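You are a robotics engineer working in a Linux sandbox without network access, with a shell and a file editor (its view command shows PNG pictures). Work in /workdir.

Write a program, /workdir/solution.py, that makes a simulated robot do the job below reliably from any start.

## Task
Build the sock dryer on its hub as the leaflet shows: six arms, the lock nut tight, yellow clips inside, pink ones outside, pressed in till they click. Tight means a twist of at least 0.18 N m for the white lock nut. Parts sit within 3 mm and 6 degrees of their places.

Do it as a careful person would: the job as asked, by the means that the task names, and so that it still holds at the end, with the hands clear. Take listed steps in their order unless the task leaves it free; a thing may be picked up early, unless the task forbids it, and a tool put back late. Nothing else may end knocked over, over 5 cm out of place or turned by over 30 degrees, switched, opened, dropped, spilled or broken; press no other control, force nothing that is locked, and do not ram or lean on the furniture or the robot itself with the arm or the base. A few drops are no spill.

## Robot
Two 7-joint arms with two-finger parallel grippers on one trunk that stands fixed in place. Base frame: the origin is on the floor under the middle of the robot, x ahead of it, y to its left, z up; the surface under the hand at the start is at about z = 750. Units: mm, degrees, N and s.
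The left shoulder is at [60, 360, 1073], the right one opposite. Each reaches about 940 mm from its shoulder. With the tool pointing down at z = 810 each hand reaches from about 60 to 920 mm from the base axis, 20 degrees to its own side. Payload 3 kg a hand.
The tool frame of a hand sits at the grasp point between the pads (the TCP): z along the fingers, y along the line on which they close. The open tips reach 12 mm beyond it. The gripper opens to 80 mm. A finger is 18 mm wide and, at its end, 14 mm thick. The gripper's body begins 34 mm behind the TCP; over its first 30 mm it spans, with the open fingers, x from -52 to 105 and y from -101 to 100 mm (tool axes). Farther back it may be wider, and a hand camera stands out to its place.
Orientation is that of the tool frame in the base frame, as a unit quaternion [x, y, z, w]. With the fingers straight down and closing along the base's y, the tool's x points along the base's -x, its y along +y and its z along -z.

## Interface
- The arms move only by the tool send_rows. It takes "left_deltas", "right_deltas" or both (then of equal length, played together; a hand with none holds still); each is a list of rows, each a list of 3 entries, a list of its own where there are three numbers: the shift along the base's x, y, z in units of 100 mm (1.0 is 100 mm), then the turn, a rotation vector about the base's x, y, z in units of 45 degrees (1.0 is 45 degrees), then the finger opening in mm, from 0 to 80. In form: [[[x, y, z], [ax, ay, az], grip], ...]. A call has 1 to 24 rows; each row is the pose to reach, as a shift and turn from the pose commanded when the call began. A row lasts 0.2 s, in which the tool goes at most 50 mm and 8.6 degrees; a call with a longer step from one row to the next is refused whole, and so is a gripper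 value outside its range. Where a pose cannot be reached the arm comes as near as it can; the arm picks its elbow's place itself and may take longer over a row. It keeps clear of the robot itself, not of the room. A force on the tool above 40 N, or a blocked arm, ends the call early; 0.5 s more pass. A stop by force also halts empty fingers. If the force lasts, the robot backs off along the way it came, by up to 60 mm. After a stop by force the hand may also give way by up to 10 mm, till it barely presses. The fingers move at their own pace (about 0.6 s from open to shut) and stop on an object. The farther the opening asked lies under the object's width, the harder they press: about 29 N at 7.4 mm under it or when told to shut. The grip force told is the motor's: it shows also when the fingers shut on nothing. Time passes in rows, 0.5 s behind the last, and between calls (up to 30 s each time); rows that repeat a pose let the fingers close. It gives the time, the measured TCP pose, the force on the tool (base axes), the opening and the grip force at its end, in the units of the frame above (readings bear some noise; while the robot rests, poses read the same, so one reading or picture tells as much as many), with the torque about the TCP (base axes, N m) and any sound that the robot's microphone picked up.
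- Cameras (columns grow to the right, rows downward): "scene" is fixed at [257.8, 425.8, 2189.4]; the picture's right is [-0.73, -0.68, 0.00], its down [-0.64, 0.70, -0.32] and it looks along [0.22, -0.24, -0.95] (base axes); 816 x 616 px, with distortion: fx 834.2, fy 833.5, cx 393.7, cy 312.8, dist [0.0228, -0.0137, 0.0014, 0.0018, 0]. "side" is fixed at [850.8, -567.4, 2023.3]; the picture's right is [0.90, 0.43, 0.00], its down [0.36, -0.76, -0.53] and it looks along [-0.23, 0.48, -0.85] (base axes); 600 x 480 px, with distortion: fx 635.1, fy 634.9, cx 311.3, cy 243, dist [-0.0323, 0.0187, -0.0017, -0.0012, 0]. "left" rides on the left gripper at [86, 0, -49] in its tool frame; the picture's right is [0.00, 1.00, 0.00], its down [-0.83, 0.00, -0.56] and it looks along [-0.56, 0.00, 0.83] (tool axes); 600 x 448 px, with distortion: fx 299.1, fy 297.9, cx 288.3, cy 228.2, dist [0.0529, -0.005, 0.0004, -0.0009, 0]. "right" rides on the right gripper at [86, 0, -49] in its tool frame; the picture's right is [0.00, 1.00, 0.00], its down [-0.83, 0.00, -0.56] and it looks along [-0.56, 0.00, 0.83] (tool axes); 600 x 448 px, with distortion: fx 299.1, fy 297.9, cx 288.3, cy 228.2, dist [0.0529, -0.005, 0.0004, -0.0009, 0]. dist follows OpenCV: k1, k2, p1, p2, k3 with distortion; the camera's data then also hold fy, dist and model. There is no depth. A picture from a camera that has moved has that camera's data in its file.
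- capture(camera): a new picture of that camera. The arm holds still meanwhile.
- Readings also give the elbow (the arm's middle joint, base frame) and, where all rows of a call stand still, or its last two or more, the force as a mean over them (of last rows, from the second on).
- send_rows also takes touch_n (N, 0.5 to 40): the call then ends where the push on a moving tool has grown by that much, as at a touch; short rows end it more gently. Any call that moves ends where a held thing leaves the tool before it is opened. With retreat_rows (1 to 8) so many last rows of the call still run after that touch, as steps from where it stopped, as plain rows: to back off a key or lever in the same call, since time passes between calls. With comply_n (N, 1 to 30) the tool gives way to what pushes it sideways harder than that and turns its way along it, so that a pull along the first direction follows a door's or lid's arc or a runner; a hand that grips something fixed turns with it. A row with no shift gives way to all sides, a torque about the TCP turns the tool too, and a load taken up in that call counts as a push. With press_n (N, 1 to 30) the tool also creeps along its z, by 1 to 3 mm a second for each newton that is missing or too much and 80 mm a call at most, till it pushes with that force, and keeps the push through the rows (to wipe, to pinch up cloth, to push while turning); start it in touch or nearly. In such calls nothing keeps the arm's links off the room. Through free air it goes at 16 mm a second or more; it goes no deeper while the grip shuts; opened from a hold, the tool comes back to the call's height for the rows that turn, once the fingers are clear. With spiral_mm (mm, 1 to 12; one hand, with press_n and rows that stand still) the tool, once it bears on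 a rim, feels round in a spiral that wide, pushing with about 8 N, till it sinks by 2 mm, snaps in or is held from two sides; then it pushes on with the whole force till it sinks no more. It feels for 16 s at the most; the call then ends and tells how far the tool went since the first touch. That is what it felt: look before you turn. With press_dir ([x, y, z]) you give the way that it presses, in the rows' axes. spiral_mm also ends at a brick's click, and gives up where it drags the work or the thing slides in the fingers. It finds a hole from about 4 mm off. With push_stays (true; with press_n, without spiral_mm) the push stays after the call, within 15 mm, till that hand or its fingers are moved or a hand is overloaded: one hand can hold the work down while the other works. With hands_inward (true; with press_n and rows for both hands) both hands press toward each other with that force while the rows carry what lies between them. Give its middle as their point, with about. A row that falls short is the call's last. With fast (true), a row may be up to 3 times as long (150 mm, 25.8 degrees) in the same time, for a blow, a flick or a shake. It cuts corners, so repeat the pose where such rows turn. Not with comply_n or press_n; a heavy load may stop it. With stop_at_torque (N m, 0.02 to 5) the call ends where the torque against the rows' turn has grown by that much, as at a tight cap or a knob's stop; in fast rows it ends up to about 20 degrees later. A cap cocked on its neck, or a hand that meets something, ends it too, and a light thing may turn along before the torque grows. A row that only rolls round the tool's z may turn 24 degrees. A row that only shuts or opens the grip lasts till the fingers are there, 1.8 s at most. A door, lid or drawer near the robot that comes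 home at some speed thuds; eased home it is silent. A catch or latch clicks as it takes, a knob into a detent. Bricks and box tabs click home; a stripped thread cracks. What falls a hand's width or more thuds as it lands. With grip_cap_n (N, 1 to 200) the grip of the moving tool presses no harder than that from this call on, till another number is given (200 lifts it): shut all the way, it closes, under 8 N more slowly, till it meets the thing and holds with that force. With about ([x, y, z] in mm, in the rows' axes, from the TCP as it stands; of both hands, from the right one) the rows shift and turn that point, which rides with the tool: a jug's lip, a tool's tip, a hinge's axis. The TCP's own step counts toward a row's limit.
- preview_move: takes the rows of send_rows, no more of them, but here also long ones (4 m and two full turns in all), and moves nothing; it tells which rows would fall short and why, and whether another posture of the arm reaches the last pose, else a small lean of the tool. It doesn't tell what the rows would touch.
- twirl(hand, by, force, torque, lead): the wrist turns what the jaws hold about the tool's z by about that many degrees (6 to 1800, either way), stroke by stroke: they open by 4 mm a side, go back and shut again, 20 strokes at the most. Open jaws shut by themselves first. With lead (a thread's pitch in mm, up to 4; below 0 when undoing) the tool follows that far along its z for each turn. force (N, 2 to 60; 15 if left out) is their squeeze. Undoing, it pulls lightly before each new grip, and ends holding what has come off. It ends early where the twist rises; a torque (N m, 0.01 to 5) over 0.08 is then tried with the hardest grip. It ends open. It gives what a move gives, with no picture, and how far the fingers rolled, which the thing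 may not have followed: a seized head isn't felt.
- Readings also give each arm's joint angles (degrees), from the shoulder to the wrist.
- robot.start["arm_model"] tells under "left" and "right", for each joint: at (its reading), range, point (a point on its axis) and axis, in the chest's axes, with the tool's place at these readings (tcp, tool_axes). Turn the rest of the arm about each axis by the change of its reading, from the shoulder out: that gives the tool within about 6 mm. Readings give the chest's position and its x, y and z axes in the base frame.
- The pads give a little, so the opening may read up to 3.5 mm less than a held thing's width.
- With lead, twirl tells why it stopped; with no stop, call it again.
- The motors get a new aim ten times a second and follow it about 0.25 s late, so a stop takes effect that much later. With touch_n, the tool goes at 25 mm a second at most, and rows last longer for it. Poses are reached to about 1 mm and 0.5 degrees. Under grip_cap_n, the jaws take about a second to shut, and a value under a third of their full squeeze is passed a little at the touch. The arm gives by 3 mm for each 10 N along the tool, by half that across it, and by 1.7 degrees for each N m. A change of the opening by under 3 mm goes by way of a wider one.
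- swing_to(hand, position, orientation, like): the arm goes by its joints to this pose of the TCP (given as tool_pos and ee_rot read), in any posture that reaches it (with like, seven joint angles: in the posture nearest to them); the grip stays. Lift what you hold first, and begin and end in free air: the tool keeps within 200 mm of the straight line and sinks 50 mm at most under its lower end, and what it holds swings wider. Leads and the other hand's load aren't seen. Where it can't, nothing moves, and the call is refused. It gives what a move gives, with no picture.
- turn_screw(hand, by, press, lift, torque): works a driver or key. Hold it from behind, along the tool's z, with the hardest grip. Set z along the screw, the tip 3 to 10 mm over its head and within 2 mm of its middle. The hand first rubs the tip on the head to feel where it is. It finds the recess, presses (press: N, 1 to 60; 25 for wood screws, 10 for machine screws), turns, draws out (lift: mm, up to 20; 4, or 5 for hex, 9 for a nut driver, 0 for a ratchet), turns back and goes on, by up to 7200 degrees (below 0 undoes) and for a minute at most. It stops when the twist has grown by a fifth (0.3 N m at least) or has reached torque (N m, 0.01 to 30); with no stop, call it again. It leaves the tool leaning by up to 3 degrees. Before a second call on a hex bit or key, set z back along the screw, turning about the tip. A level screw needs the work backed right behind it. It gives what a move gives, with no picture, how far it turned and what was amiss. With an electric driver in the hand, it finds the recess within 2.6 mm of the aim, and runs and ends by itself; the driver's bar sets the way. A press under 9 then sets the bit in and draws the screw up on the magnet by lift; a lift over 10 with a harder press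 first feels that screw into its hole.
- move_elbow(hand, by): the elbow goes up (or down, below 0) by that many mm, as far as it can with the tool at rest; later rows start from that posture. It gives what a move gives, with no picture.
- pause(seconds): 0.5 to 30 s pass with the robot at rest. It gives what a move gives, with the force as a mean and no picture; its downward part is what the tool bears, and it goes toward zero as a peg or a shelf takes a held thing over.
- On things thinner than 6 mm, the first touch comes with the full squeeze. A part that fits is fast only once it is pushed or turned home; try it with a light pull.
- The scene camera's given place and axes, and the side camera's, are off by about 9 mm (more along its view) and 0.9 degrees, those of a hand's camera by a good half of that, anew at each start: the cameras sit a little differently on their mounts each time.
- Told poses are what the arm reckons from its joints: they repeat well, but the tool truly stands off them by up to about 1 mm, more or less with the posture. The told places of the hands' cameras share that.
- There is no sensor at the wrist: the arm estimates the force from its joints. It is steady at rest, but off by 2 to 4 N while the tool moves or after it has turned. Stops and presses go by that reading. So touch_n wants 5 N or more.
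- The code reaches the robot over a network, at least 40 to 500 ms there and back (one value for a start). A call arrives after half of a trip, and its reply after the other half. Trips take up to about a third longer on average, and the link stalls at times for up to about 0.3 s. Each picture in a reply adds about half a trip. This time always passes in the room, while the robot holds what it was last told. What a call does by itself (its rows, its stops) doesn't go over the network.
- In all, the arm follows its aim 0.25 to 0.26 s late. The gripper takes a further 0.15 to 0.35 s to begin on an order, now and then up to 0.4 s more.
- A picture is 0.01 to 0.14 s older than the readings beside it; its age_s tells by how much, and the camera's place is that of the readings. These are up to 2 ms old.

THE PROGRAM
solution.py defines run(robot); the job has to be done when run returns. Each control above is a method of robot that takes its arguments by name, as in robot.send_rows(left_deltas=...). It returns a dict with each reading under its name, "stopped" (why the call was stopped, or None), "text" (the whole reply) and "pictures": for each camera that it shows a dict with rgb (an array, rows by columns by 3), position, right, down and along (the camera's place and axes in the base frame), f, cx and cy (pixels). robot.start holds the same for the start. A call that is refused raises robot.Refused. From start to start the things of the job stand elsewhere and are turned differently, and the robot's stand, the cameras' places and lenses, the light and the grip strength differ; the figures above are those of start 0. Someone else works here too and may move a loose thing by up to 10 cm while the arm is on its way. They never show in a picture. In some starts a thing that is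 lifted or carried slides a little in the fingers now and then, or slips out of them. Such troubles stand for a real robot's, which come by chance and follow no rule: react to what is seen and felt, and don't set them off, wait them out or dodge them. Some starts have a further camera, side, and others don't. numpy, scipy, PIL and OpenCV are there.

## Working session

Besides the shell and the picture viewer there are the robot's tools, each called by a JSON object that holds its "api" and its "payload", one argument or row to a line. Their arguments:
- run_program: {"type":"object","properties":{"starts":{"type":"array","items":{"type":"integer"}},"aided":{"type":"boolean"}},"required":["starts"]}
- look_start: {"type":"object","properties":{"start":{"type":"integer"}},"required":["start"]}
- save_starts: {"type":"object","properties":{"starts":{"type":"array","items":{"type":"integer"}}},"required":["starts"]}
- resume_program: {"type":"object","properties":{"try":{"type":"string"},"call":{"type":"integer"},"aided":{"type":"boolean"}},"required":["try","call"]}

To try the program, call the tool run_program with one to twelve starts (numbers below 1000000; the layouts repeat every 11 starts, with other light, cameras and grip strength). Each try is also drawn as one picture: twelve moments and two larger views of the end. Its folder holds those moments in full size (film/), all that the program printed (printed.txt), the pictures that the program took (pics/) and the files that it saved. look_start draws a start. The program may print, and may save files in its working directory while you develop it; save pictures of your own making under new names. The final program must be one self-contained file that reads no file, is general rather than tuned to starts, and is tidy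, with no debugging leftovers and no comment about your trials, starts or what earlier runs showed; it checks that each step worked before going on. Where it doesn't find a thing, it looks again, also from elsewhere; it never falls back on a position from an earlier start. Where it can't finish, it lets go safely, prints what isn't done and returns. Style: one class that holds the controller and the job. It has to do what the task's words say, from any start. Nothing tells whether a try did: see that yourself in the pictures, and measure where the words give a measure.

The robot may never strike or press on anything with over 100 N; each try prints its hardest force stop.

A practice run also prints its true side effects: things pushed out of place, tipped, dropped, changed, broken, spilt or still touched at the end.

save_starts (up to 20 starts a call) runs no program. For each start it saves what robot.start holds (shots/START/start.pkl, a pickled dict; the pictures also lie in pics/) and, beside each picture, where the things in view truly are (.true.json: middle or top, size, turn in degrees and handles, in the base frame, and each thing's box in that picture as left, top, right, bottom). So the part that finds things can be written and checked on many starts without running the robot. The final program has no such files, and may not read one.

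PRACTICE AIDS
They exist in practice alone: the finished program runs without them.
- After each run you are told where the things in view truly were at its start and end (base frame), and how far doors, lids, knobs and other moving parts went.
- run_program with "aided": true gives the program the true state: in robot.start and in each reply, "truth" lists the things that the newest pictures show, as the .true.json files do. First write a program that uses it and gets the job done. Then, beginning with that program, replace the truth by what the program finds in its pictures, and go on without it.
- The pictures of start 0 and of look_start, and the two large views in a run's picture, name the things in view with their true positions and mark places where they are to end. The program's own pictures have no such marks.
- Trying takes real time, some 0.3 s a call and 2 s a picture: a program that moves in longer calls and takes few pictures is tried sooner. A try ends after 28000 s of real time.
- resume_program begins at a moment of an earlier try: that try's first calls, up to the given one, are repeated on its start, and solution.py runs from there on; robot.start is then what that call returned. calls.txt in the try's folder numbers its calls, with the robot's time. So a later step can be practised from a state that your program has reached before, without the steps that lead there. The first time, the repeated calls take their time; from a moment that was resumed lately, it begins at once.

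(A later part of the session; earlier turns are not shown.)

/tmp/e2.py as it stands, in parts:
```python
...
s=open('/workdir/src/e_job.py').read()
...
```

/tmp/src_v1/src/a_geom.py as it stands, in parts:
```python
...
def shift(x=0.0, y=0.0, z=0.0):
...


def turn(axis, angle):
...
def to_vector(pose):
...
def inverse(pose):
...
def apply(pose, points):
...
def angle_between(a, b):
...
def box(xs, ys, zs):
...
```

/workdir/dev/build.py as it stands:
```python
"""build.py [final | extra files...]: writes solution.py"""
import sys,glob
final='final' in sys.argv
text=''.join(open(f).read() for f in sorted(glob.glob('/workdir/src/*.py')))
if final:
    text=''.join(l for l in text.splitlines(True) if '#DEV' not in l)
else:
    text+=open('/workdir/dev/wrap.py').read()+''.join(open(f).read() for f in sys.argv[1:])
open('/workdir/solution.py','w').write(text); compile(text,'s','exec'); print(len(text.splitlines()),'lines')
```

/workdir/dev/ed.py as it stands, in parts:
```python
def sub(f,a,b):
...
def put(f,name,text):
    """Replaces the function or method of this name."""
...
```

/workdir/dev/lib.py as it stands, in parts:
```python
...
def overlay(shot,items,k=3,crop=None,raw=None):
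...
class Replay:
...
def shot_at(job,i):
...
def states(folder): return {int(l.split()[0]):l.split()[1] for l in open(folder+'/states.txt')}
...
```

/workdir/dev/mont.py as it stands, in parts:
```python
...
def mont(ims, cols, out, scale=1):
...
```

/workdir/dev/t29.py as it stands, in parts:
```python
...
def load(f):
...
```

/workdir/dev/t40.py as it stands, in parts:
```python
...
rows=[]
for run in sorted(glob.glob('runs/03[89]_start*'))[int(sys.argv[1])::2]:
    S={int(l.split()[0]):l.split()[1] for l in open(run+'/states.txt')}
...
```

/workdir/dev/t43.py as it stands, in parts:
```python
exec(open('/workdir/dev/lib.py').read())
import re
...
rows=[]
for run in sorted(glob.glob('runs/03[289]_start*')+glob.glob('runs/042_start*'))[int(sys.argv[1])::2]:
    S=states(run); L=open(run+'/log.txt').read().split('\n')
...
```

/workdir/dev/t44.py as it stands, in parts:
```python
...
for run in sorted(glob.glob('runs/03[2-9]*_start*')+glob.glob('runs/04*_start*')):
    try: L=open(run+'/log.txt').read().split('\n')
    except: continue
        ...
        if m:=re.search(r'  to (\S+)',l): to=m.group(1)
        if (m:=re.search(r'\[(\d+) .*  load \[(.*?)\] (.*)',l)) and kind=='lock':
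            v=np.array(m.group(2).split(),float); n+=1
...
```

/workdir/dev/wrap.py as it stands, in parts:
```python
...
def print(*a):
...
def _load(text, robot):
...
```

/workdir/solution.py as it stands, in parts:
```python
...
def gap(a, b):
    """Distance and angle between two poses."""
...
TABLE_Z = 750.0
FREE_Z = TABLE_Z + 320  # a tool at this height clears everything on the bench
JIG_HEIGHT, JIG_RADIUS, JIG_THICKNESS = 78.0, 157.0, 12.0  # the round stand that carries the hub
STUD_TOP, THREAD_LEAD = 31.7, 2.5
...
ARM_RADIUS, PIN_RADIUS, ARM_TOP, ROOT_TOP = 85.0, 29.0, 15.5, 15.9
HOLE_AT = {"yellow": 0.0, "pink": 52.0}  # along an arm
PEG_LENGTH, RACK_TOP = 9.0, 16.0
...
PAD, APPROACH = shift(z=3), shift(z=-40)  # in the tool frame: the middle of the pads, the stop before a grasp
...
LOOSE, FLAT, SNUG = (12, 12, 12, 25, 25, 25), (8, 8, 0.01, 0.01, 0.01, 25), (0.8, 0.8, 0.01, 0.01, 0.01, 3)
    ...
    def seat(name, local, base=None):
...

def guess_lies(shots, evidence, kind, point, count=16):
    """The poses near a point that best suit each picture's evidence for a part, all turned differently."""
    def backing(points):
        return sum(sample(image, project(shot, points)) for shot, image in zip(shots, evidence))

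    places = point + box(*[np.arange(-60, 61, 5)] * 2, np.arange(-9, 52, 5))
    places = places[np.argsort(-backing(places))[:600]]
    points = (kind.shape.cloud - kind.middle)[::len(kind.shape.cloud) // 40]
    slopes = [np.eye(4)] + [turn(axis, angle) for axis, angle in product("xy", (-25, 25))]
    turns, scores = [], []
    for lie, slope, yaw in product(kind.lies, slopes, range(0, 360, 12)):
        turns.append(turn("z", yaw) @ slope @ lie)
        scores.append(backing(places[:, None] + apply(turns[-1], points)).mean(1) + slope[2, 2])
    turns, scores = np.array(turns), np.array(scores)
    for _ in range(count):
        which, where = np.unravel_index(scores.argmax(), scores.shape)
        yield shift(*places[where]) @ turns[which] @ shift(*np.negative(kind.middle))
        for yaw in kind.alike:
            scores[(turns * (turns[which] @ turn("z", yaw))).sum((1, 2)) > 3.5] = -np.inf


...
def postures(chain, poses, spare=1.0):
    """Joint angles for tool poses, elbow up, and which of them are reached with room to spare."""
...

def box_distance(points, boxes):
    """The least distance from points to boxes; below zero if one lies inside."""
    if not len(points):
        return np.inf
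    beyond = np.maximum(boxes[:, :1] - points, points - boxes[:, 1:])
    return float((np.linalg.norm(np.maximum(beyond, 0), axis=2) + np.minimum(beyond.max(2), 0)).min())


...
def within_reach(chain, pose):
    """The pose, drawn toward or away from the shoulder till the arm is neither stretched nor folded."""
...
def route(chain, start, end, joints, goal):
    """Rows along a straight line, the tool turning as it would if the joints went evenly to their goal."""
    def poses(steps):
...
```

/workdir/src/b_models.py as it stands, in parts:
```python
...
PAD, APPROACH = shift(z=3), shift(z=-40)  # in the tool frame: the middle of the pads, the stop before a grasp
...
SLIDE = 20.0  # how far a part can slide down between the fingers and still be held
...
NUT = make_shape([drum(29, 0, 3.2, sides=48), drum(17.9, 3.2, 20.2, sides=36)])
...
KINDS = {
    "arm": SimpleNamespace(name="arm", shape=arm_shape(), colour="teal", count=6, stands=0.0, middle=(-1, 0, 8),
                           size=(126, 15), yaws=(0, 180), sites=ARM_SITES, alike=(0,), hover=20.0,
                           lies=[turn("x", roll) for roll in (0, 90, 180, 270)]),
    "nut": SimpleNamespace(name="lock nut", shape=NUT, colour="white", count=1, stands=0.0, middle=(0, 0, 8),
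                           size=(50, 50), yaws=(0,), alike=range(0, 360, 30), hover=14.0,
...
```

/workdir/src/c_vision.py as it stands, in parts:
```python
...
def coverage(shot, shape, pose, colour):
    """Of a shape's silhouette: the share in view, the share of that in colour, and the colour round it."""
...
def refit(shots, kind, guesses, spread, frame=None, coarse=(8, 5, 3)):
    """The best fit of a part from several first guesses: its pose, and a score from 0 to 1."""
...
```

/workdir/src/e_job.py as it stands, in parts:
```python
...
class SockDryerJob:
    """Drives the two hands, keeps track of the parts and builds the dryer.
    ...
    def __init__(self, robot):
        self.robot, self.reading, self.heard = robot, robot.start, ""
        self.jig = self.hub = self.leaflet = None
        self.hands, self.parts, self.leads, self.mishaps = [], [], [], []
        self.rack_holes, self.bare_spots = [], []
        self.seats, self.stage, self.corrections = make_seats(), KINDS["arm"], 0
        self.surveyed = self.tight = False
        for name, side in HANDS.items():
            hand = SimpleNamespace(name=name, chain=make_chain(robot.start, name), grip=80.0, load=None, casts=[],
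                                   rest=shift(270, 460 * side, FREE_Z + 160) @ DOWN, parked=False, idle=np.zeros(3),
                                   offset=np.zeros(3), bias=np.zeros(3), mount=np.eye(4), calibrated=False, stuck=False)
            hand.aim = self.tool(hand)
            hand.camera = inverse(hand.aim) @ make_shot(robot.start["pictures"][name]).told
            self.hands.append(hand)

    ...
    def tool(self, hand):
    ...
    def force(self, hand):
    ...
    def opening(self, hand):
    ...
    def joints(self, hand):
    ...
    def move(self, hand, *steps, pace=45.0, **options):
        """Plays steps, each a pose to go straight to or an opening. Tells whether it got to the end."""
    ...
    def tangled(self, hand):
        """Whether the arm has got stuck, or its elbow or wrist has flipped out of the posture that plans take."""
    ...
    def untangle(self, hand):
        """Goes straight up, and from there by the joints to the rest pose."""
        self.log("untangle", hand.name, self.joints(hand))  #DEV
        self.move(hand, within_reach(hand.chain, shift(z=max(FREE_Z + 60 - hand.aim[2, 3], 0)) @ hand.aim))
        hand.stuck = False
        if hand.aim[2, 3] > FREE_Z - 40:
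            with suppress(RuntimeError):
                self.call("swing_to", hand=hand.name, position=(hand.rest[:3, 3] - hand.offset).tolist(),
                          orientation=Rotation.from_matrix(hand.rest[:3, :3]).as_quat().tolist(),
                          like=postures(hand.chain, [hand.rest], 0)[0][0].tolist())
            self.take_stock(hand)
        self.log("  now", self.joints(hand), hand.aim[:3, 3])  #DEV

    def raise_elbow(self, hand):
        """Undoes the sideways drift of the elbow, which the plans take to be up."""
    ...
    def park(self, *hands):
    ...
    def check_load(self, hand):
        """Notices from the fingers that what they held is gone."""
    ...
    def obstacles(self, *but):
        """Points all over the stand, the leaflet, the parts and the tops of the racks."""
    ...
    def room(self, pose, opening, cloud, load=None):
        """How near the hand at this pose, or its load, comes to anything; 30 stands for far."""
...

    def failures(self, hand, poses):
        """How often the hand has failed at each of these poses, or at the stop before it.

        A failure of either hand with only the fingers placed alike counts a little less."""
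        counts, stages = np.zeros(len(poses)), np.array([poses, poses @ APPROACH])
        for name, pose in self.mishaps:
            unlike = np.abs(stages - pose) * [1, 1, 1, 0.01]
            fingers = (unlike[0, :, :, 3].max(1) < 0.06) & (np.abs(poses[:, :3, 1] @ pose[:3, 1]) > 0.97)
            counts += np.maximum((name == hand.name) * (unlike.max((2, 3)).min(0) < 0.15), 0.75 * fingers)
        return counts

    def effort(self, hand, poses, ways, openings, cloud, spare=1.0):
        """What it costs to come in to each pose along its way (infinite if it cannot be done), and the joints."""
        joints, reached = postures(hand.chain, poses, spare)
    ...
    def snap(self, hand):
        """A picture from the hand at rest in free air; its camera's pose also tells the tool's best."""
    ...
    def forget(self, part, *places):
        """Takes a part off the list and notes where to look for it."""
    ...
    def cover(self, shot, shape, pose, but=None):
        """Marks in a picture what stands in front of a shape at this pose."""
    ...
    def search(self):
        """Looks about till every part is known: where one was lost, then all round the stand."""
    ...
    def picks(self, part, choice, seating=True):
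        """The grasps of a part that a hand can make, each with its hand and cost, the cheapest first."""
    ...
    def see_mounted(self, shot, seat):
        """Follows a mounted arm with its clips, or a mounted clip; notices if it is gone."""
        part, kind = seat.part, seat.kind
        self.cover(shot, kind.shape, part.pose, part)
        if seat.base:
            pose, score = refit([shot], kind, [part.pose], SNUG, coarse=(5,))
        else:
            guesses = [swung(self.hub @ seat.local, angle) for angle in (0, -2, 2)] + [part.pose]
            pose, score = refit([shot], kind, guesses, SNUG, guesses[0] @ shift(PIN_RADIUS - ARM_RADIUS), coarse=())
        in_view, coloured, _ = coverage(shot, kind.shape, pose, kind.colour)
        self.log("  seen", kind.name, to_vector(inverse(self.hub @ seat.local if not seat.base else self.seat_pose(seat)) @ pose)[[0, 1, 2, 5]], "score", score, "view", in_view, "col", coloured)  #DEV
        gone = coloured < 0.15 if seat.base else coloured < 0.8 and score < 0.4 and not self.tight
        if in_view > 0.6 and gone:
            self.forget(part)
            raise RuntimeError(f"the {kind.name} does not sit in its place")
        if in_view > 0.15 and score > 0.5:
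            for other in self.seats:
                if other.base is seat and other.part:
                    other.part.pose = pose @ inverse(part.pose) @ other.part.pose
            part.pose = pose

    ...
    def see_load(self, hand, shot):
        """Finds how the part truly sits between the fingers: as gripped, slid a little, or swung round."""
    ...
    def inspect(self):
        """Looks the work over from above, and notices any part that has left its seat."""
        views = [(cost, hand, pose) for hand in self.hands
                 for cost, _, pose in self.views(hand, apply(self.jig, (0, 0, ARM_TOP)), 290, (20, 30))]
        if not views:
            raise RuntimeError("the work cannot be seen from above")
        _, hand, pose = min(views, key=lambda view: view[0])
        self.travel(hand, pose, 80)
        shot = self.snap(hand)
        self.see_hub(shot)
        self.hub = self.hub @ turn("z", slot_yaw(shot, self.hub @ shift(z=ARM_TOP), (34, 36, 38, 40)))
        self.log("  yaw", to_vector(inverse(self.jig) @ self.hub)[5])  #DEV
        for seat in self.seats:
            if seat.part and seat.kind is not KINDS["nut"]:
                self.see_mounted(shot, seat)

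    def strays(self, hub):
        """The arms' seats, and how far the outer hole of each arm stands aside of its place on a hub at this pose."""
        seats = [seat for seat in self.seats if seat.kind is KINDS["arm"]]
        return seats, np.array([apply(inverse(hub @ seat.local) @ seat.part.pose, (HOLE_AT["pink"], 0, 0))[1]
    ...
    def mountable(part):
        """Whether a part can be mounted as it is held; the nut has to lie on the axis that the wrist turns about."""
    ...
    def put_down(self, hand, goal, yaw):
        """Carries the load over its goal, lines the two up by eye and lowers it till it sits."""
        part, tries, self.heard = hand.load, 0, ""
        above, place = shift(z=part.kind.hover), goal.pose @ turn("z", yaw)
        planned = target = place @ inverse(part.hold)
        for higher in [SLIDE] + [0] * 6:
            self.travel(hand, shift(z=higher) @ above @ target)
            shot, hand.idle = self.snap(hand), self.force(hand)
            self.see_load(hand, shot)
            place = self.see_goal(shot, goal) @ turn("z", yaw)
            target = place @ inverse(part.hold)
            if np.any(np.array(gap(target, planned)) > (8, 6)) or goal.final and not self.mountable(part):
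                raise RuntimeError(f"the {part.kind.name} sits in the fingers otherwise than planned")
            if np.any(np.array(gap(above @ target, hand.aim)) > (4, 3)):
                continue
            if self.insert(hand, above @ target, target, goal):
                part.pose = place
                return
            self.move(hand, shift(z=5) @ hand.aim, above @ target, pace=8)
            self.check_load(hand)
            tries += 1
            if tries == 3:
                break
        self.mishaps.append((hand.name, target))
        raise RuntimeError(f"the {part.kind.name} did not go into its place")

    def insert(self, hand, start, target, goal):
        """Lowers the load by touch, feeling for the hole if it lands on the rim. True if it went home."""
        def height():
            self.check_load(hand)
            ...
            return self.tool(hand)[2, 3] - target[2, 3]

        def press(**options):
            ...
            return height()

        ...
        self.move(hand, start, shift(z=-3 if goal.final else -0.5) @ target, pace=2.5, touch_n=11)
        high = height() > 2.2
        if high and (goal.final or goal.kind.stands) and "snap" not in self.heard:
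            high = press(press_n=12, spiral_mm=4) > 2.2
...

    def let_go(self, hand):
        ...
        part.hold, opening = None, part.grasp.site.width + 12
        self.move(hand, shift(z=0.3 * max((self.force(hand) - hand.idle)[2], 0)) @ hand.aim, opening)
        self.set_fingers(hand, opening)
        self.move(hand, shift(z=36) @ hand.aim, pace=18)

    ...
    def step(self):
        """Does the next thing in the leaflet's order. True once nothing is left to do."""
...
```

View /workdir/v/a.png

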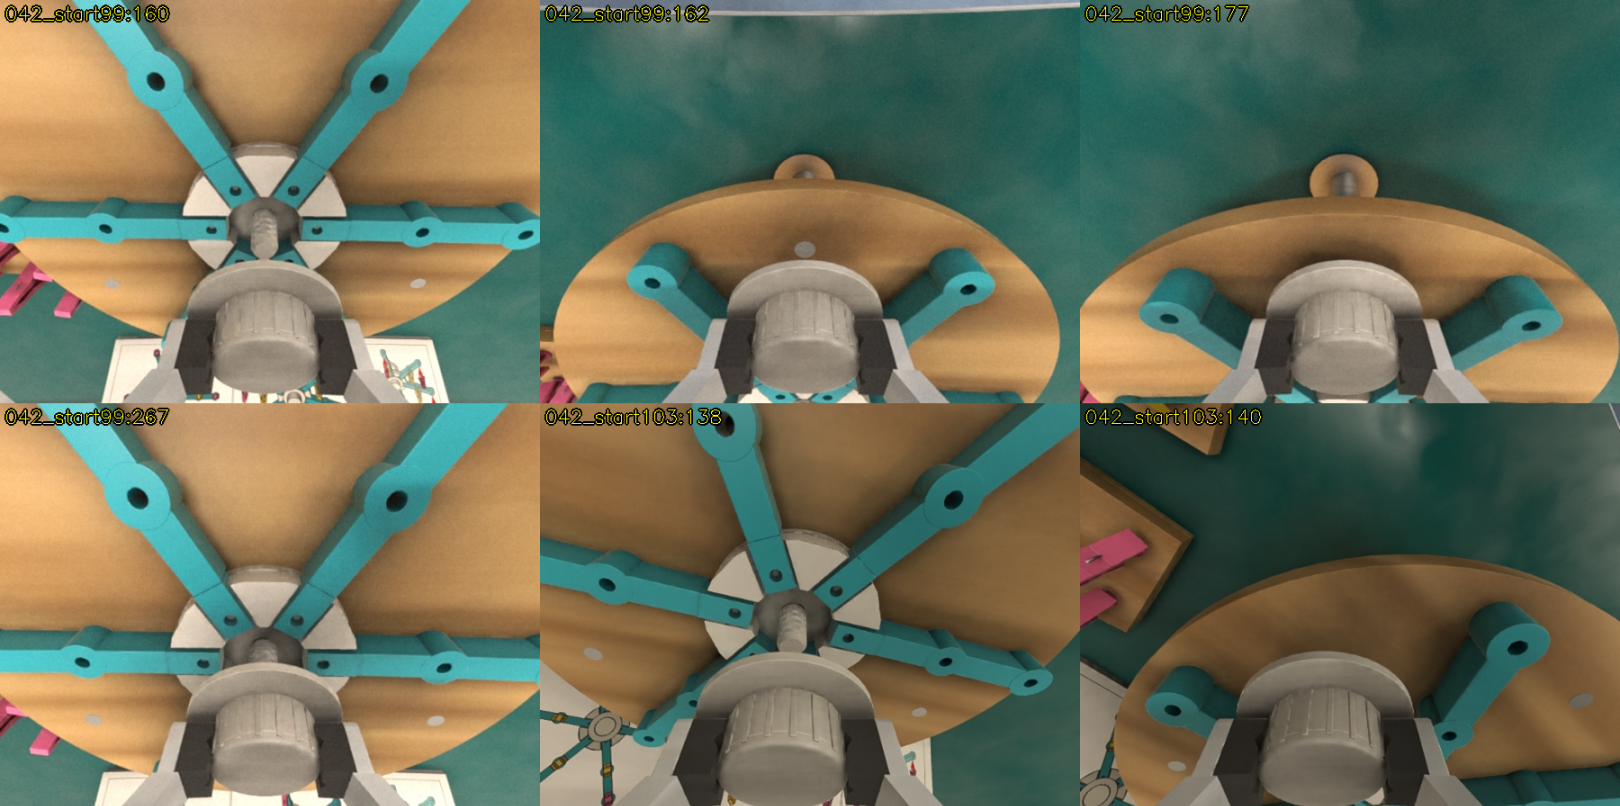

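```bash
cd /workdir && sed -n 734,765p src/e_job.py; sed -n 1,103p src/c_vision.py; cat > dev/t45.py <<'E'
exec(open('/workdir/dev/lib.py').read())
import re
SockDryerJob.log=lambda *a:None; SockDryerJob.checkpoint=lambda s:None
out=[]
class Got(BaseException): pass
for run in sorted(glob.glob('runs/03[89]_start*')+glob.glob('runs/042_start*'))[int(sys.argv[1])::2]:
    S=states(run); L=open(run+'/log.txt').read().split('\n'); kind=None; picks={}
    for l in L:
        if m:=re.search(r'\[(\d+) .*(PICK|HAND OVER) (\S+)',l): kind,at=m.group(3),int(m.group(1))
        if (m:=re.search(r'\[(\d+) .*  load \[',l)) and kind=='lock': picks.setdefault(at,[]).append(int(m.group(1)))
    rob=Replay(run)
    for at,calls in list(picks.items())[:3]:
        if at not in S: continue
        rob.count=at; job=_load(S[at],rob)
        def pick_up(pick): job.got=pick; raise Got
        job.pick_up=pick_up
        try: job.step()
        except Got: pass
        except BaseException as e: print(run,at,repr(e)); continue
        if not hasattr(job,'got'): continue
        for c in calls:
            shot=shot_at(job,c); part=job.got.part
            job.cover(shot,NUT,shot.tool@job.got.grasp.hold,part); shot.masks={'white':shot.masks['white']}
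            out.append((run[5:],c,shot,job.got.grasp.hold))
pickle.dump(out,open('dev/nuts%s.pk'%sys.argv[1],'wb')); print(len(out))
E
rm -f dev/loads.pk; python3 dev/t45.py 0 & python3 dev/t45.py 1; wait
```

```text
    def see_load(self, hand, shot):
        """Finds how the part truly sits between the fingers: as gripped, slid a little, or swung round."""
        part, frame = hand.load, shot.tool @ PAD
        kind, held = part.kind, inverse(PAD) @ part.hold
        self.cover(shot, kind.shape, frame @ held, part)
        spread = (2, 0.3, 2, 0.3, 4, 8 if part.grasp.site.play else 0.3)
        slides = [shift(z=-6), shift(z=6), shift(-6), shift(6), turn("y", -10), turn("y", 10)]
        slides += [shift(*-drop * frame[2, :3] * [1, 0, 1]) for drop in (0.6 * SLIDE, SLIDE)]
        slides += [turn("z", angle) for angle in (-12, 12) if part.grasp.site.play]
        outward = unit(apply(held, kind.middle) * [1, 0, 1])
        swings = [turn("y", angle) @ shift(*out * outward) for angle, out in product(range(0, 360, 15), (0, SLIDE / 2))]

        def best(guesses, coarse=()):
            fits = [refit([shot], kind, [guess], spread, frame, coarse) for guess in guesses]
            merits = [score - coverage(shot, kind.shape, pose, kind.colour)[2] for pose, score in fits]
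            return max(merits), *fits[np.argmax(merits)]

        merit, pose, score = best([frame @ held])
        first = merit  #DEV
        for changes, enough, margin in ((slides, 0.8, 0.04), (swings, 0.45, 0.5)):
            if score < enough:
                rough = best([frame @ change @ held for change in changes], (16, 8, 4))[1]
                foot = shift(*(rough - frame)[:3, 3]) @ frame
                found = best([foot @ turn("y", angle) @ inverse(foot) @ rough for angle in (-4, 0, 4)])
                if changes is swings: self.log("  SWUNG?", to_vector(inverse(frame) @ found[1] @ inverse(held)), found[0], found[2], "against", merit, score)  #DEV
                if found[0] > merit + margin:
                    merit, pose, score = found
        self.log("  load", to_vector(inverse(frame) @ pose @ inverse(held)), "score", score, "merit", first, merit)  #DEV
        if score > 0.45:
            part.hold = inverse(shot.tool) @ pose
        part.pose = shot.tool @ part.hold


# ---------------------------------------------------------------- pictures

WOOD_TINT, MAT_TINT, WHITE_TINT = (0.225, -0.39), (-0.76, -0.035), (0.02, -0.035)
CLIPPED = 247  # a colour channel this bright may be cut off


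def make_shot(picture, mount=None):
    """A picture with its camera. mount corrects the told pose of the camera."""
    told = shift(*picture["position"])
    left, _, right = np.linalg.svd(np.array([picture["right"], picture["down"], picture["along"]], float).T)
    told[:3, :3] = left @ right
    rgb = cv2.GaussianBlur(np.asarray(picture["rgb"], np.float32), (0, 0), 0.7)
    return SimpleNamespace(told=told, pose=told if mount is None else told @ mount, rgb=rgb, masks={},
                           focal=np.array([picture["f"], picture.get("fy", picture["f"])], float),
                           centre=np.array([picture["cx"], picture["cy"]], float),
                           dist=np.r_[picture.get("dist", []), np.zeros(5)][:5],
                           hidden=np.zeros(rgb.shape[:2], np.uint8))


def project(shot, points):
    local = (np.asarray(points, float) - shot.pose[:3, 3]) @ shot.pose[:3, :3]
    depth = np.maximum(local[..., 2], 1e-3)
    x, y = np.clip(local[..., 0] / depth, -2, 2), np.clip(local[..., 1] / depth, -2, 2)
    k1, k2, p1, p2, k3 = shot.dist
    r = np.minimum(x * x + y * y, 2.5)
    gain = 1 + r * (k1 + r * (k2 + r * k3))
    bent = [x * gain + 2 * p1 * x * y + p2 * (r + 2 * x * x), y * gain + p1 * (r + 2 * y * y) + 2 * p2 * x * y]
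    return np.stack(bent, -1) * shot.focal + shot.centre


def sample(image, pixels, outside=0):
    """The image at a list or a grid of pixels."""
    grid = np.asarray(pixels, np.float32)
    if grid.ndim == 2:
        return sample(image, grid[None], outside)[0] if len(grid) else np.zeros((0,) + image.shape[2:])
    return cv2.remap(image, grid, None, cv2.INTER_LINEAR, borderValue=outside)


def silhouette(shot, shape, pose, grow=0):
    mask = np.zeros(shot.hidden.shape, np.uint8)
    for corners in shape.solids:
        points = apply(pose, corners)
        ahead = (points - shot.pose[:3, 3]) @ shot.pose[:3, 2] > 5
        if ahead.sum() > 2:
            hull = cv2.convexHull((project(shot, points[ahead]) * 8).astype(np.int32))
            cv2.fillConvexPoly(mask, hull, 1, shift=3)
    return cv2.dilate(mask, np.ones((2 * grow + 1,) * 2, np.uint8)) if grow else mask


def match_edges(shot, shape, pose, reach, colour=None):
    """Looks across each visible edge for its place in the picture, up to reach pixels away.

    With a colour it takes only the outline and looks for the end of that colour's mask."""
    index, outline = visible_edges(shape, apply(inverse(pose), shot.pose[:3, 3]))
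    if colour:
        index = index[outline]
    points = apply(pose, shape.points[index])
    pixels = project(shot, points)
    keep = np.all((pixels > 6) & (pixels < np.array(shot.hidden.shape[::-1]) - 7), 1)
    keep &= sample(shot.hidden, pixels, 1) == 0
    index, points, pixels = index[keep], points[keep], pixels[keep]
    along = unit(project(shot, points + 0.2 * shape.along[index] @ pose[:3, :3].T) - pixels)
    across = along[:, ::-1] * [1, -1]
    outward = project(shot, points + 0.2 * (shape.first + shape.second)[index] @ pose[:3, :3].T) - pixels
    across[(across * outward).sum(1) < 0] *= -1
    found = SimpleNamespace(shot=shot, points=shape.points[index], across=across, pixels=pixels, weight=np.zeros(0))
    if not len(index):
        return found
    steps = np.arange(-reach - 1.5, reach + 1.6, 0.5)
    grid = pixels[:, None] + steps[None, :, None] * across[:, None]
    image = shot.masks[colour] if colour else shot.rgb
    profile = sum(sample(image, grid + side * along[:, None]) for side in (-0.8, 0.8)) / 2
    slope = profile[:, :-2] - profile[:, 2:]
    slope = (slope[:, :-2] + 2 * slope[:, 1:-1] + slope[:, 2:]) / 4
    strength = np.maximum(slope, 0) * 60 if colour else np.linalg.norm(slope, axis=2)
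    before, middle, after = strength[:, :-2], strength[:, 1:-1], strength[:, 2:]
    steps = steps[3:-3]
    merit = np.where((middle >= before) & (middle > after) & (middle > 3.5),
                     np.sqrt(middle) * np.exp(-0.5 * (steps / reach) ** 2), 0)
    at = np.arange(len(index)), merit.argmax(1)
    bend = np.minimum(before[at] - 2 * middle[at] + after[at], -1e-6)
    offset = steps[at[1]] + np.clip(0.25 * (before[at] - after[at]) / bend, -0.25, 0.25)
    found.pixels = pixels + offset[:, None] * across
    found.weight = np.where(merit[at] > 0, np.minimum(middle[at] / 15, 1), 0)
    return found


def misfit(found, pose):
    return ((project(found.shot, apply(pose, found.points)) - found.pixels) * found.across).sum(1)


def improve(residuals, weight, guess, spread, scale, rounds=2):
    """Robust Gauss-Newton steps; spread is how far each unknown is expected to lie from zero."""
    prior = 1 / np.asarray(spread, float) ** 2
    for _ in range(rounds):
        error = residuals(guess)
        slopes = np.array([residuals(guess + step) - error for step in 0.01 * np.eye(len(guess))]) / 0.01
        weighted = slopes * weight / (1 + (error / scale) ** 2)
        guess = guess - np.linalg.solve(weighted @ slopes.T + np.diag(prior), weighted @ error + prior * guess)
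    return guess


57
50
```

```bash
cd /workdir && cat > dev/t46.py <<'E'
exec(open('/workdir/dev/lib.py').read())
D=sum((pickle.load(open(f'dev/nuts{i}.pk','rb')) for i in (0,1)),[]); kind=KINDS['nut']
rows=[]; ims=[]
for run,c,shot,hold in D:
    frame=shot.tool@PAD; held=inverse(PAD)@hold
    spread=(2,.3,2,.3,4,.3)
    slides = [shift(z=-6), shift(z=6), shift(-6), shift(6), turn("y", -10), turn("y", 10)]
    slides += [shift(*-drop * frame[2, :3] * [1, 0, 1]) for drop in (0.6 * SLIDE, SLIDE)]
    def best(guesses, coarse=()):
        fits = [refit([shot], kind, [guess], spread, frame, coarse) for guess in guesses]
        merits = [score - coverage(shot, kind.shape, pose, kind.colour)[2] for pose, score in fits]
        return max(merits), *fits[np.argmax(merits)]
    b=best([frame@held])
    rough = best([frame @ change @ held for change in slides], (16, 8, 4))[1]
    foot = shift(*(rough - frame)[:3, 3]) @ frame
    f = best([foot @ turn("y", angle) @ inverse(foot) @ rough for angle in (-4, 0, 4)])
    v=lambda p:to_vector(inverse(frame)@p@inverse(held))[[0,2,4]]
    rows.append((*v(b[1]),b[0],b[2],*v(f[1]),f[0],f[2]))
    if (f[0]>b[0]+0.04 and np.abs(v(f[1])).max()>1.8) or b[2]<0.55 or np.abs(v(b[1])).max()>2: print(run,c,v(b[1]),np.round([b[0],b[2]],2),'|',v(f[1]),np.round([f[0],f[2]],2))
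    if (run,c) in (('042_start99',160),('042_start99',177)): ims+=[overlay(shot,[(NUT,p)],4,(760,680)) for p in (b[1],f[1])]
rows=np.array(rows); print(np.percentile(rows,[0,5,50,95,100],axis=0))
mont(ims,2,'v/a.png',1)
E
python3 dev/t46.py
```

```text
038_start1002 124 [-0.23 -0.   -1.53] [-0.1   0.43] | [-1.42  0.08  0.51] [0.29 0.8 ]
038_start1002 126 [-0.12 -0.05 -1.39] [0.01 0.45] | [-1.3  -0.02  0.7 ] [0.28 0.73]
039_start82 134 [ 0.16 -0.12 -0.13] [-0.13  0.28] | [-0.5   1.74 -0.74] [-0.06  0.36]
039_start82 136 [ 0.92 -0.66  0.21] [-0.04  0.27] | [-2.9   3.85  1.92] [-0.01  0.34]
039_start88 141 [ 0.45  0.05 -0.99] [0.62 0.62] | [-0.5  -0.27  3.08] [0.7 0.7]
039_start88 143 [ 0.31  0.04 -0.68] [0.64 0.64] | [-0.55 -0.28  3.25] [0.69 0.69]
042_start96 162 [0.32 0.34 1.42] [0.45 0.51] | [-0.33  1.14  2.43] [0.6  0.67]
042_start96 164 [ 0.66 -0.09  1.46] [0.41 0.43] | [-0.06  1.48  0.08] [0.68 0.7 ]
038_start1073 128 [-0.85  0.54  0.89] [0.01 0.52] | [ 0.77  0.82 -4.06] [0.12 0.61]
039_start83 115 [ 0.19 -0.1  -2.35] [0.18 0.52] | [ 2.69 -4.38 -5.85] [0.58 0.73]
039_start83 117 [ 0.34 -0.21 -2.83] [0.3  0.54] | [-1.12 -0.1  -0.63] [0.6  0.84]
039_start83 119 [ 0.27 -0.   -2.67] [0.22 0.57] | [-1.32  0.12 -0.3 ] [0.48 0.83]
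039_start85 133 [-0.68  0.6  -0.31] [0.64 0.64] | [-1.64  0.34  3.21] [0.68 0.68]
042_start101 132 [ 1.04 -0.53 -0.48] [0.24 0.61] | [ 1.84  1.36 -4.41] [0.41 0.69]
042_start103 138 [-0.73  0.07 -0.88] [0.3  0.65] | [ 1.3  -3.   -3.41] [0.44 0.71]
042_start103 140 [-0.81  0.37  0.66] [0.6  0.69] | [ 0.56 -1.8  -2.88] [0.65 0.71]
042_start103 142 [-0.82  0.4   0.16] [0.59 0.68] | [ 0.44 -1.56 -2.41] [0.65 0.71]
042_start93 120 [-0.35  0.48 -0.43] [0.02 0.33] | [ 0.55 -1.3   0.6 ] [0.41 0.44]
042_start93 122 [-0.29  0.41 -0.14] [0.04 0.35] | [ 0.85  3.05 -7.24] [0.38 0.43]
042_start97 173 [ 0.18 -0.23 -1.24] [0.03 0.41] | [-0.95 -0.35  1.1 ] [0.22 0.68]
042_start97 175 [ 0.08 -0.26 -1.1 ] [-0.06  0.41] | [-0.71 -0.48  1.22] [0.3 0.7]
042_start99 160 [ 0.11 -0.16  0.1 ] [0.23 0.62] | [ 2.03 -2.87 -4.6 ] [0.4  0.62]
042_start99 164 [-0.15  0.48  0.94] [0.54 0.71] | [ 1.61 -2.01 -3.27] [0.68 0.71]
042_start99 173 [-0.24  0.36  1.02] [0.35 0.71] | [ 2.06 -2.95 -4.73] [0.4  0.61]
042_start99 177 [-0.19  0.4   0.43] [0.55 0.72] | [ 2.58 -3.34 -5.13] [0.69 0.7 ]
[[-1.27 -1.13 -2.83 -0.13  0.27 -2.9  -4.38 -7.24 -0.06  0.34]
 [-1.14 -0.53 -1.22  0.01  0.42 -1.4  -1.95 -4.55  0.19  0.59]
 [-0.25  0.28 -0.02  0.39  0.68 -0.5   0.38  0.16  0.45  0.72]
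 [ 0.89  0.74  1.24  0.74  0.78  1.6   1.42  2.07  0.76  0.8 ]
 [ 1.4   0.89  1.83  0.82  0.82  2.69  3.85  3.25  0.82  0.84]]
```

View /workdir/v/a.png

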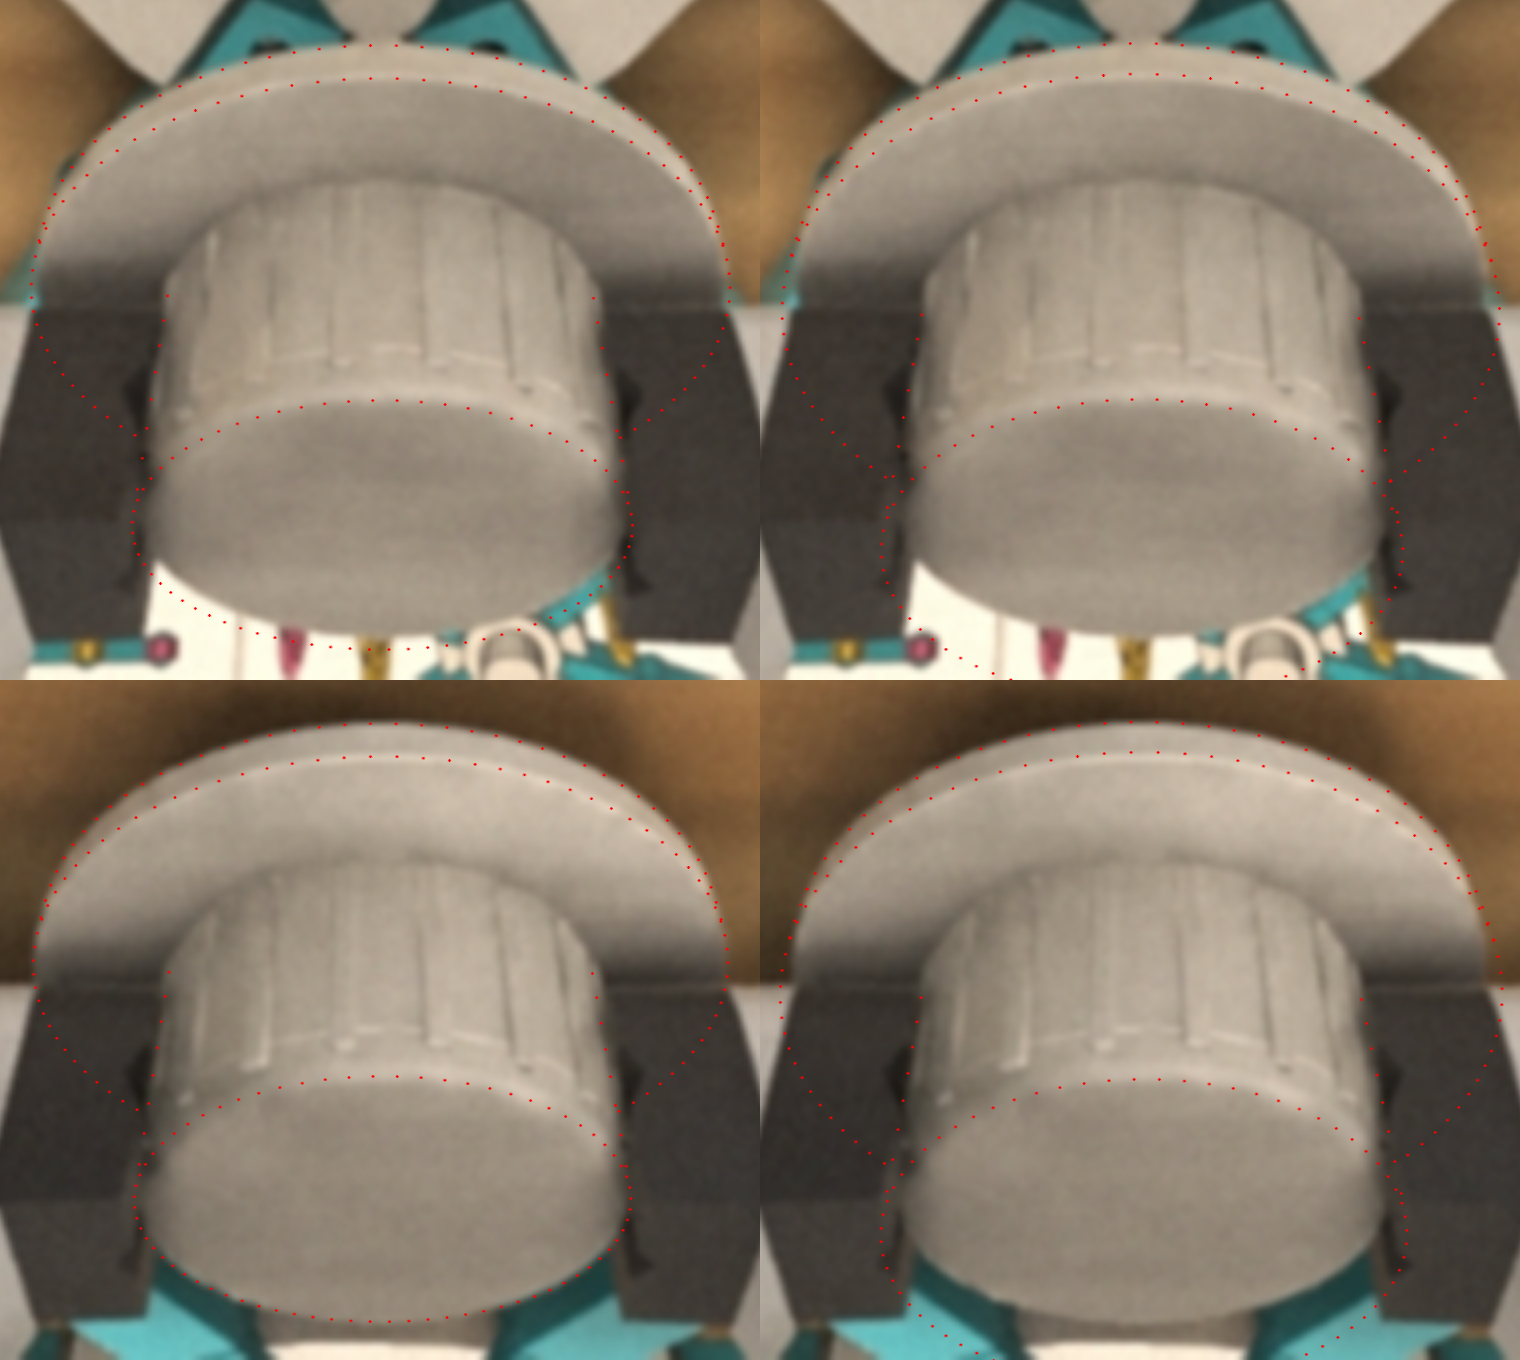

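```bash
cd /workdir && cat > dev/t47.py <<'E'
exec(open('/workdir/dev/lib.py').read())
D=pickle.load(open(f'dev/nuts{sys.argv[1]}.pk','rb')); kind=KINDS['nut']
def see(shot,held,mode):
    frame=shot.tool@PAD; spread=(2,.3,2,.3,4,.3)
    slides = [shift(z=-6), shift(z=6), shift(-6), shift(6), turn("y", -10), turn("y", 10)]
    slides += [shift(*-drop * frame[2, :3] * [1, 0, 1]) for drop in (0.6 * SLIDE, SLIDE)]
    def best(guesses, coarse=()):
        fits = [refit([shot], kind, [guess], spread, frame, coarse) for guess in guesses]
        merits = [score - (mode=='old')*coverage(shot, kind.shape, pose, kind.colour)[2] for pose, score in fits]
        return max(merits), *fits[np.argmax(merits)]
    b=best([frame@held]); 
    if mode=='new2' and b[2]<0.8:
        n=best([frame@shift(x)@held for x in (-1.2,1.2)])
        if n[0]>b[0]+0.04: b=n
    if b[2]<0.8:
        rough = best([frame @ change @ held for change in slides], (16, 8, 4))[1]
        foot = shift(*(rough - frame)[:3, 3]) @ frame
        f = best([foot @ turn("y", angle) @ inverse(foot) @ rough for angle in (-4, 0, 4)])
        if f[0]>b[0]+(0.04 if mode=='old' else 0.1): b=f
    return inverse(frame)@b[1] if b[2]>0.45 else held
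for mode in ('old','new','new2'):
    out=[]
    for name,off in (('none',np.eye(4)),('down5',shift(z=-5)),('down10',shift(z=-10)),('x4',shift(4)),('pitch8',turn('y',8))):
        e=np.array([to_vector(see(shot,off@inverse(PAD)@hold,mode)@inverse(inverse(PAD)@hold))[[0,2,4]] for run,c,shot,hold in D])
        out.append((name,int((np.abs(e)>(2,2.5,3.1)).any(1).sum())))
    print(mode,len(D),out)
E
python3 dev/t47.py 0 & python3 dev/t47.py 1; wait
```

```text
old 50 [('none', 1), ('down5', 6), ('down10', 7), ('x4', 4), ('pitch8', 4)]
new 50 [('none', 0), ('down5', 3), ('down10', 4), ('x4', 4), ('pitch8', 4)]
new2 50 [('none', 0), ('down5', 3), ('down10', 4), ('x4', 4), ('pitch8', 5)]
old 57 [('none', 9), ('down5', 10), ('down10', 13), ('x4', 10), ('pitch8', 9)]
new 57 [('none', 2), ('down5', 5), ('down10', 7), ('x4', 4), ('pitch8', 5)]
new2 57 [('none', 2), ('down5', 5), ('down10', 7), ('x4', 4), ('pitch8', 5)]
```

```bash
cd /workdir && cat > dev/t48.py <<'E'
exec(open('/workdir/dev/lib.py').read())
import re
rows=[]
for run in sorted(glob.glob('runs/03[89]_start*')+glob.glob('runs/042_start*')):
    S=states(run); rob=Replay(run); R=rob.rec; job=_load(S[max(S)],rob)
    for i,(n,k,r) in enumerate(R):
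        if n=='twirl': break
        for hand in job.hands:
            d=k.get(hand.name+'_deltas')
            if n=='send_rows' and d and len(d)==2 and d[0][2]==0 and d[1][2]==26 and R[i-1][0]=='send_rows':
                job.reading=R[i-1][2]; a=job.tool(hand); fa=job.force(hand); job.reading=r; b=job.tool(hand)
                low=lambda p:apply(p,box((-9,9),(-27,27),[12]))[:,2].min()-828
                if low(a)>-20: rows.append((run[5:],i,low(a),low(b),fa[2],d[0][0][2]*100,angle_between(a[:3,2],(0,0,-1)),bool(R[i-1][2]['stopped']),bool(r['stopped'])))
print(len(rows)); print(np.percentile([x[2:6] for x in rows],[0,5,25,50,75,100],axis=0))
for x in sorted(rows,key=lambda x:x[3])[:14]+[x for x in rows if x[-1]]: print(x[:2],np.round(x[2:7],1),x[7:])
print(np.percentile([x[3]-x[2] for x in rows if x[7]],[0,5,50,95,100]),np.percentile([x[3]-x[2] for x in rows if not x[7]],[0,5,50,95,100]),sum(x[7] for x in rows))
E
python3 dev/t48.py
```

```text
188
[[ 0.68 -0.6   0.6  -0.  ]
 [ 1.12  0.06  2.3   0.25]
 [ 1.9   0.53  4.17  1.17]
 [ 2.3   1.03  5.2   1.56]
 [ 2.7   1.72  6.7   2.07]
 [ 9.91  8.71  9.3   3.93]]
('039_start91', 55) [ 1.5 -0.6  2.   0.5 12.5] (False, False)
('039_start91', 68) [ 1.7 -0.4  9.3  3.6  0.5] (False, False)
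('042_start100', 64) [ 1.6 -0.3  7.9  1.8 13.6] (False, False)
('042_start100', 88) [ 1.7 -0.2  4.9  0.7 12.8] (False, False)
('042_start96', 81) [ 0.9 -0.1  6.3  2.  24. ] (False, False)
('042_start101', 42) [ 2.  -0.1  3.2  0.4 24.5] (False, False)
('039_start83', 41) [ 1.5 -0.   2.7  0.8 12. ] (False, False)
('042_start94', 91) [ 2.6 -0.   2.5  0.4  0.2] (False, True)
('042_start94', 79) [ 1.4  0.   6.3  2.1 11.7] (False, False)
('038_start1057', 40) [ 1.9  0.1  4.5  1.1 12.6] (False, False)
('039_start86', 76) [1.1 0.1 4.2 1.  0.3] (False, False)
('042_start92', 88) [ 2.2  0.1  8.6  1.9 12.9] (False, False)
('038_start1057', 64) [ 2.2  0.1  5.1  1.6 12. ] (False, False)
('042_start93', 73) [ 2.3  0.1  4.4  1.3 11.8] (False, False)
('038_start1073', 79) [2.2 1.3 4.4 0.8 0.2] (False, True)
('039_start84', 79) [2.4 0.6 3.3 0.6 0.1] (False, True)
('042_start94', 91) [ 2.6 -0.   2.5  0.4  0.2] (False, True)
[0.04 0.04 0.26 1.93 2.3 ] [-3.32 -2.2  -1.2  -0.08  1.2 ] 6
```

```bash
cd /workdir && sed -n '/def put_down/,/def deliver/p;/def inspect/,/def strays/p' src/e_job.py | grep -n DEV; python3 - <<'E'
exec(open('/workdir/dev/ed.py').read())
put('e','travel','''
    def way_to(self, hand, target):
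        """Poses along the lowest way that is clear; it is higher the more often the hand has just been stopped."""
        nearby, ends = self.nearby(hand, target), (hand.aim, target)
        goal = self.joints(hand) if nearby else postures(hand.chain, [target], 0)[0][0]
        cloud, width = self.obstacles(), max(hand.grip, self.opening(hand))
        lowest = min(hand.aim[2, 3], target[2, 3])
        if hand.load and not nearby:
            lowest = max(lowest, self.carrying_height(hand.load))
        for height in np.arange(min(lowest + 50 * hand.stops, FREE_Z), FREE_Z + 20, 15):
            path = route(hand.chain, *(raised_to(pose, height) for pose in ends), self.joints(hand), goal)
            if self.leaflet is None or all(self.room(pose, width, cloud, hand.load) > 16 for pose in path):
                break
        # Past the stand's edge the way is plumb, even where the arm's reach draws the rest of it aside.
        up, down = (raised_to(pose, min(height, TABLE_Z + JIG_HEIGHT + 50)) for pose in ends)
        first = [up] * int(np.abs(up - path[0])[:2, 3].max() > 1) + [path[0]] if height > hand.aim[2, 3] else []
        return first + path[1:] + [down] * int(np.abs(down - path[-1])[:2, 3].max() > 1) + [target]

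    @staticmethod
    def nearby(hand, target):
        """Whether a pose lies close to the hand's, or straight below it."""
        return np.all(np.array(gap(hand.aim, raised_to(target, hand.aim[2, 3]))) < (60, 30))

    def carrying_height(self, part):
        """How high the tool has to be for its load to clear the hub even if it swings down between the pads."""
        return self.jig[2, 3] + STUD_TOP + np.linalg.norm(apply(part.hold, part.kind.shape.cloud), axis=1).max()

    def travel(self, hand, target, grip=None):
        """Goes to a pose, the other hand out of the way unless it holds a part."""
        if target is not hand.rest:
            self.park(*(other for other in self.hands if other is not hand and not other.load))
        if self.tangled(hand) and not self.nearby(hand, target):
            self.untangle(hand)
        hand.parked, hand.grip = False, hand.grip if grip is None else float(grip)
        path = [hand.aim] + self.way_to(hand, target)
        arrived = self.move(hand, *path[1:])
        self.check_load(hand)
        if not arrived and max(gap(hand.aim, target)) > 3:
            stopped = self.reading["stopped"]
            self.mishaps.append((hand.name, target))
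            hand.stuck, hand.stops = not stopped, hand.stops + bool(stopped)
            passed = path[:max(1, np.argmin([sum(gap(hand.aim, pose)) for pose in path]))]
            if self.move(hand, *passed[:-4:-1], touch_n=12) and hand.load:
                self.see_load(hand, self.snap(hand))
            raise RuntimeError(f"the {hand.name} hand did not get through: {stopped or 'out of reach'}")
        hand.stops = 0
        self.raise_elbow(hand)
''')
sub('e','''offset=np.zeros(3), bias=np.zeros(3), mount=np.eye(4), calibrated=False, stuck=False)''',
'''offset=np.zeros(3), bias=np.zeros(3), mount=np.eye(4), calibrated=False,
                                   stuck=False, stops=0)''')
sub('d','''def box_distance(points''','''def raised_to(pose, height):
    return shift(z=max(height - pose[2, 3], 0)) @ pose


def box_distance(points''')
sub('e','within_reach(hand.chain, shift(z=max(FREE_Z + 60 - hand.aim[2, 3], 0)) @ hand.aim)','within_reach(hand.chain, raised_to(hand.aim, FREE_Z + 60))')
put('e','failures','''
    def failures(self, hand, poses):
        """How often the hand has failed at each of these poses, at the stop before it or above it.

        A failure of either hand with only the fingers placed alike counts a little less."""
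        counts, stages = np.zeros(len(poses)), np.array([poses, poses @ APPROACH])
        for name, pose in self.mishaps:
            unlike = np.abs(stages - pose) * [1, 1, 1, 0.01]
            fingers = (unlike[0, :, :, 3].max(1) < 0.06) & (np.abs(poses[:, :3, 1] @ pose[:3, 1]) > 0.97)
            unlike[0, :, 2, 3] /= 8
            counts += np.maximum((name == hand.name) * (unlike.max((2, 3)).min(0) < 0.15), 0.75 * fingers)
        return counts
''')
sub('e','''        for higher in [SLIDE] + [0] * 6:
''','''        for higher in [max(SLIDE, self.carrying_height(part) - (above @ target)[2, 3])] + [0] * 6:
''')
sub('e','''            if np.any(np.array(gap(target, planned)) > (8, 6)) or goal.final and not self.mountable(part):
                raise''','''            askew = goal.final and not self.mountable(part)
            if askew or np.any(np.array(gap(target, planned)) > (8, 6)):
                self.mishaps += [(hand.name, planned)] * askew
                raise''')
sub('e','''        high = height() > 2.2
''','''        high = height() > (2.2 if goal.kind.stands else 1.4)
''')
sub('e','''        self.move(hand, shift(z=0.3 * max((self.force(hand) - hand.idle)[2], 0)) @ hand.aim, opening)
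''','''        sunk = max(0.3 * (self.force(hand) - hand.idle)[2], (self.tool(hand) - hand.aim)[2, 3], 0)
        self.move(hand, shift(z=sunk) @ hand.aim, opening)
''')
sub('e','''            merits = [score - coverage(shot, kind.shape, pose, kind.colour)[2] for pose, score in fits]
''','''            merits = [score - vivid * coverage(shot, kind.shape, pose, kind.colour)[2] for pose, score in fits]
''')
sub('e','''
        def best(guesses, coarse=()):
''','''        vivid = kind.colour != "white"  # white round the nut may be the hub or the leaflet

        def best(guesses, coarse=()):
''')
sub('e','((slides, 0.8, 0.04), (swings, 0.45, 0.5))','((slides, 0.8, 0.04 if vivid else 0.1), (swings, 0.45, 0.5))')
sub('e','''        if in_view > 0.6 and gone:
''','''        if in_view > 0.6 and (gone or not self.tight and perched(shot, pose)):
''')
sub('c','''def guess_lies(''','''def perched(shot, pose):
    """Whether an arm that is seen at about this pose has its root on top of the pin."""
    kind = KINDS["arm"]
    level, tilted = (refit([shot], kind, [pose @ shift(out) @ tilt for out in (-2, 0, 2)], SNUG, pose, coarse=())[1]
                     for tilt in (np.eye(4), PERCH))
    return tilted > max(level + 0.1, 0.55)


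def guess_lies(''')
sub('b','''HOLE_AT =''','''PERCH = shift(62) @ turn("y", 4.4) @ shift(-62)  # how an arm lies whose root rests on top of its pin
HOLE_AT =''')
sub('e','''            if seat.part and seat.kind is not KINDS["nut"]:
                self.see_mounted(shot, seat)
''','''            if seat.part and seat.kind is not KINDS["nut"]:
                self.see_mounted(shot, seat)
                if not self.tight and abs((inverse(self.hub @ seat.local) @ seat.part.pose)[0, 3]) > 1.8:
                    self.forget(seat.part)
                    raise RuntimeError("an arm is off its pin")
''')
E
sed -n '/def inspect/,/def strays/p' src/e_job.py; python3 dev/build.py final; awk 'length>120' solution.py
```

```text
12:        self.log("  yaw", to_vector(inverse(self.jig) @ self.hub)[5])  #DEV
48:            self.log("  insert", (self.tool(hand) - target)[:3, 3], "F", self.force(hand) - hand.idle, self.heard)  #DEV
    def inspect(self):
        """Looks the work over from above, and notices any part that has left its seat."""
        views = [(cost, hand, pose) for hand in self.hands
                 for cost, _, pose in self.views(hand, apply(self.jig, (0, 0, ARM_TOP)), 290, (20, 30))]
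        if not views:
            raise RuntimeError("the work cannot be seen from above")
        _, hand, pose = min(views, key=lambda view: view[0])
        self.travel(hand, pose, 80)
        shot = self.snap(hand)
        self.see_hub(shot)
        self.hub = self.hub @ turn("z", slot_yaw(shot, self.hub @ shift(z=ARM_TOP), (34, 36, 38, 40)))
        self.log("  yaw", to_vector(inverse(self.jig) @ self.hub)[5])  #DEV
        for seat in self.seats:
            if seat.part and seat.kind is not KINDS["nut"]:
                self.see_mounted(shot, seat)
                if not self.tight and abs((inverse(self.hub @ seat.local) @ seat.part.pose)[0, 3]) > 1.8:
                    self.forget(seat.part)
                    raise RuntimeError("an arm is off its pin")

    def strays(self, hub):
2094 lines
```

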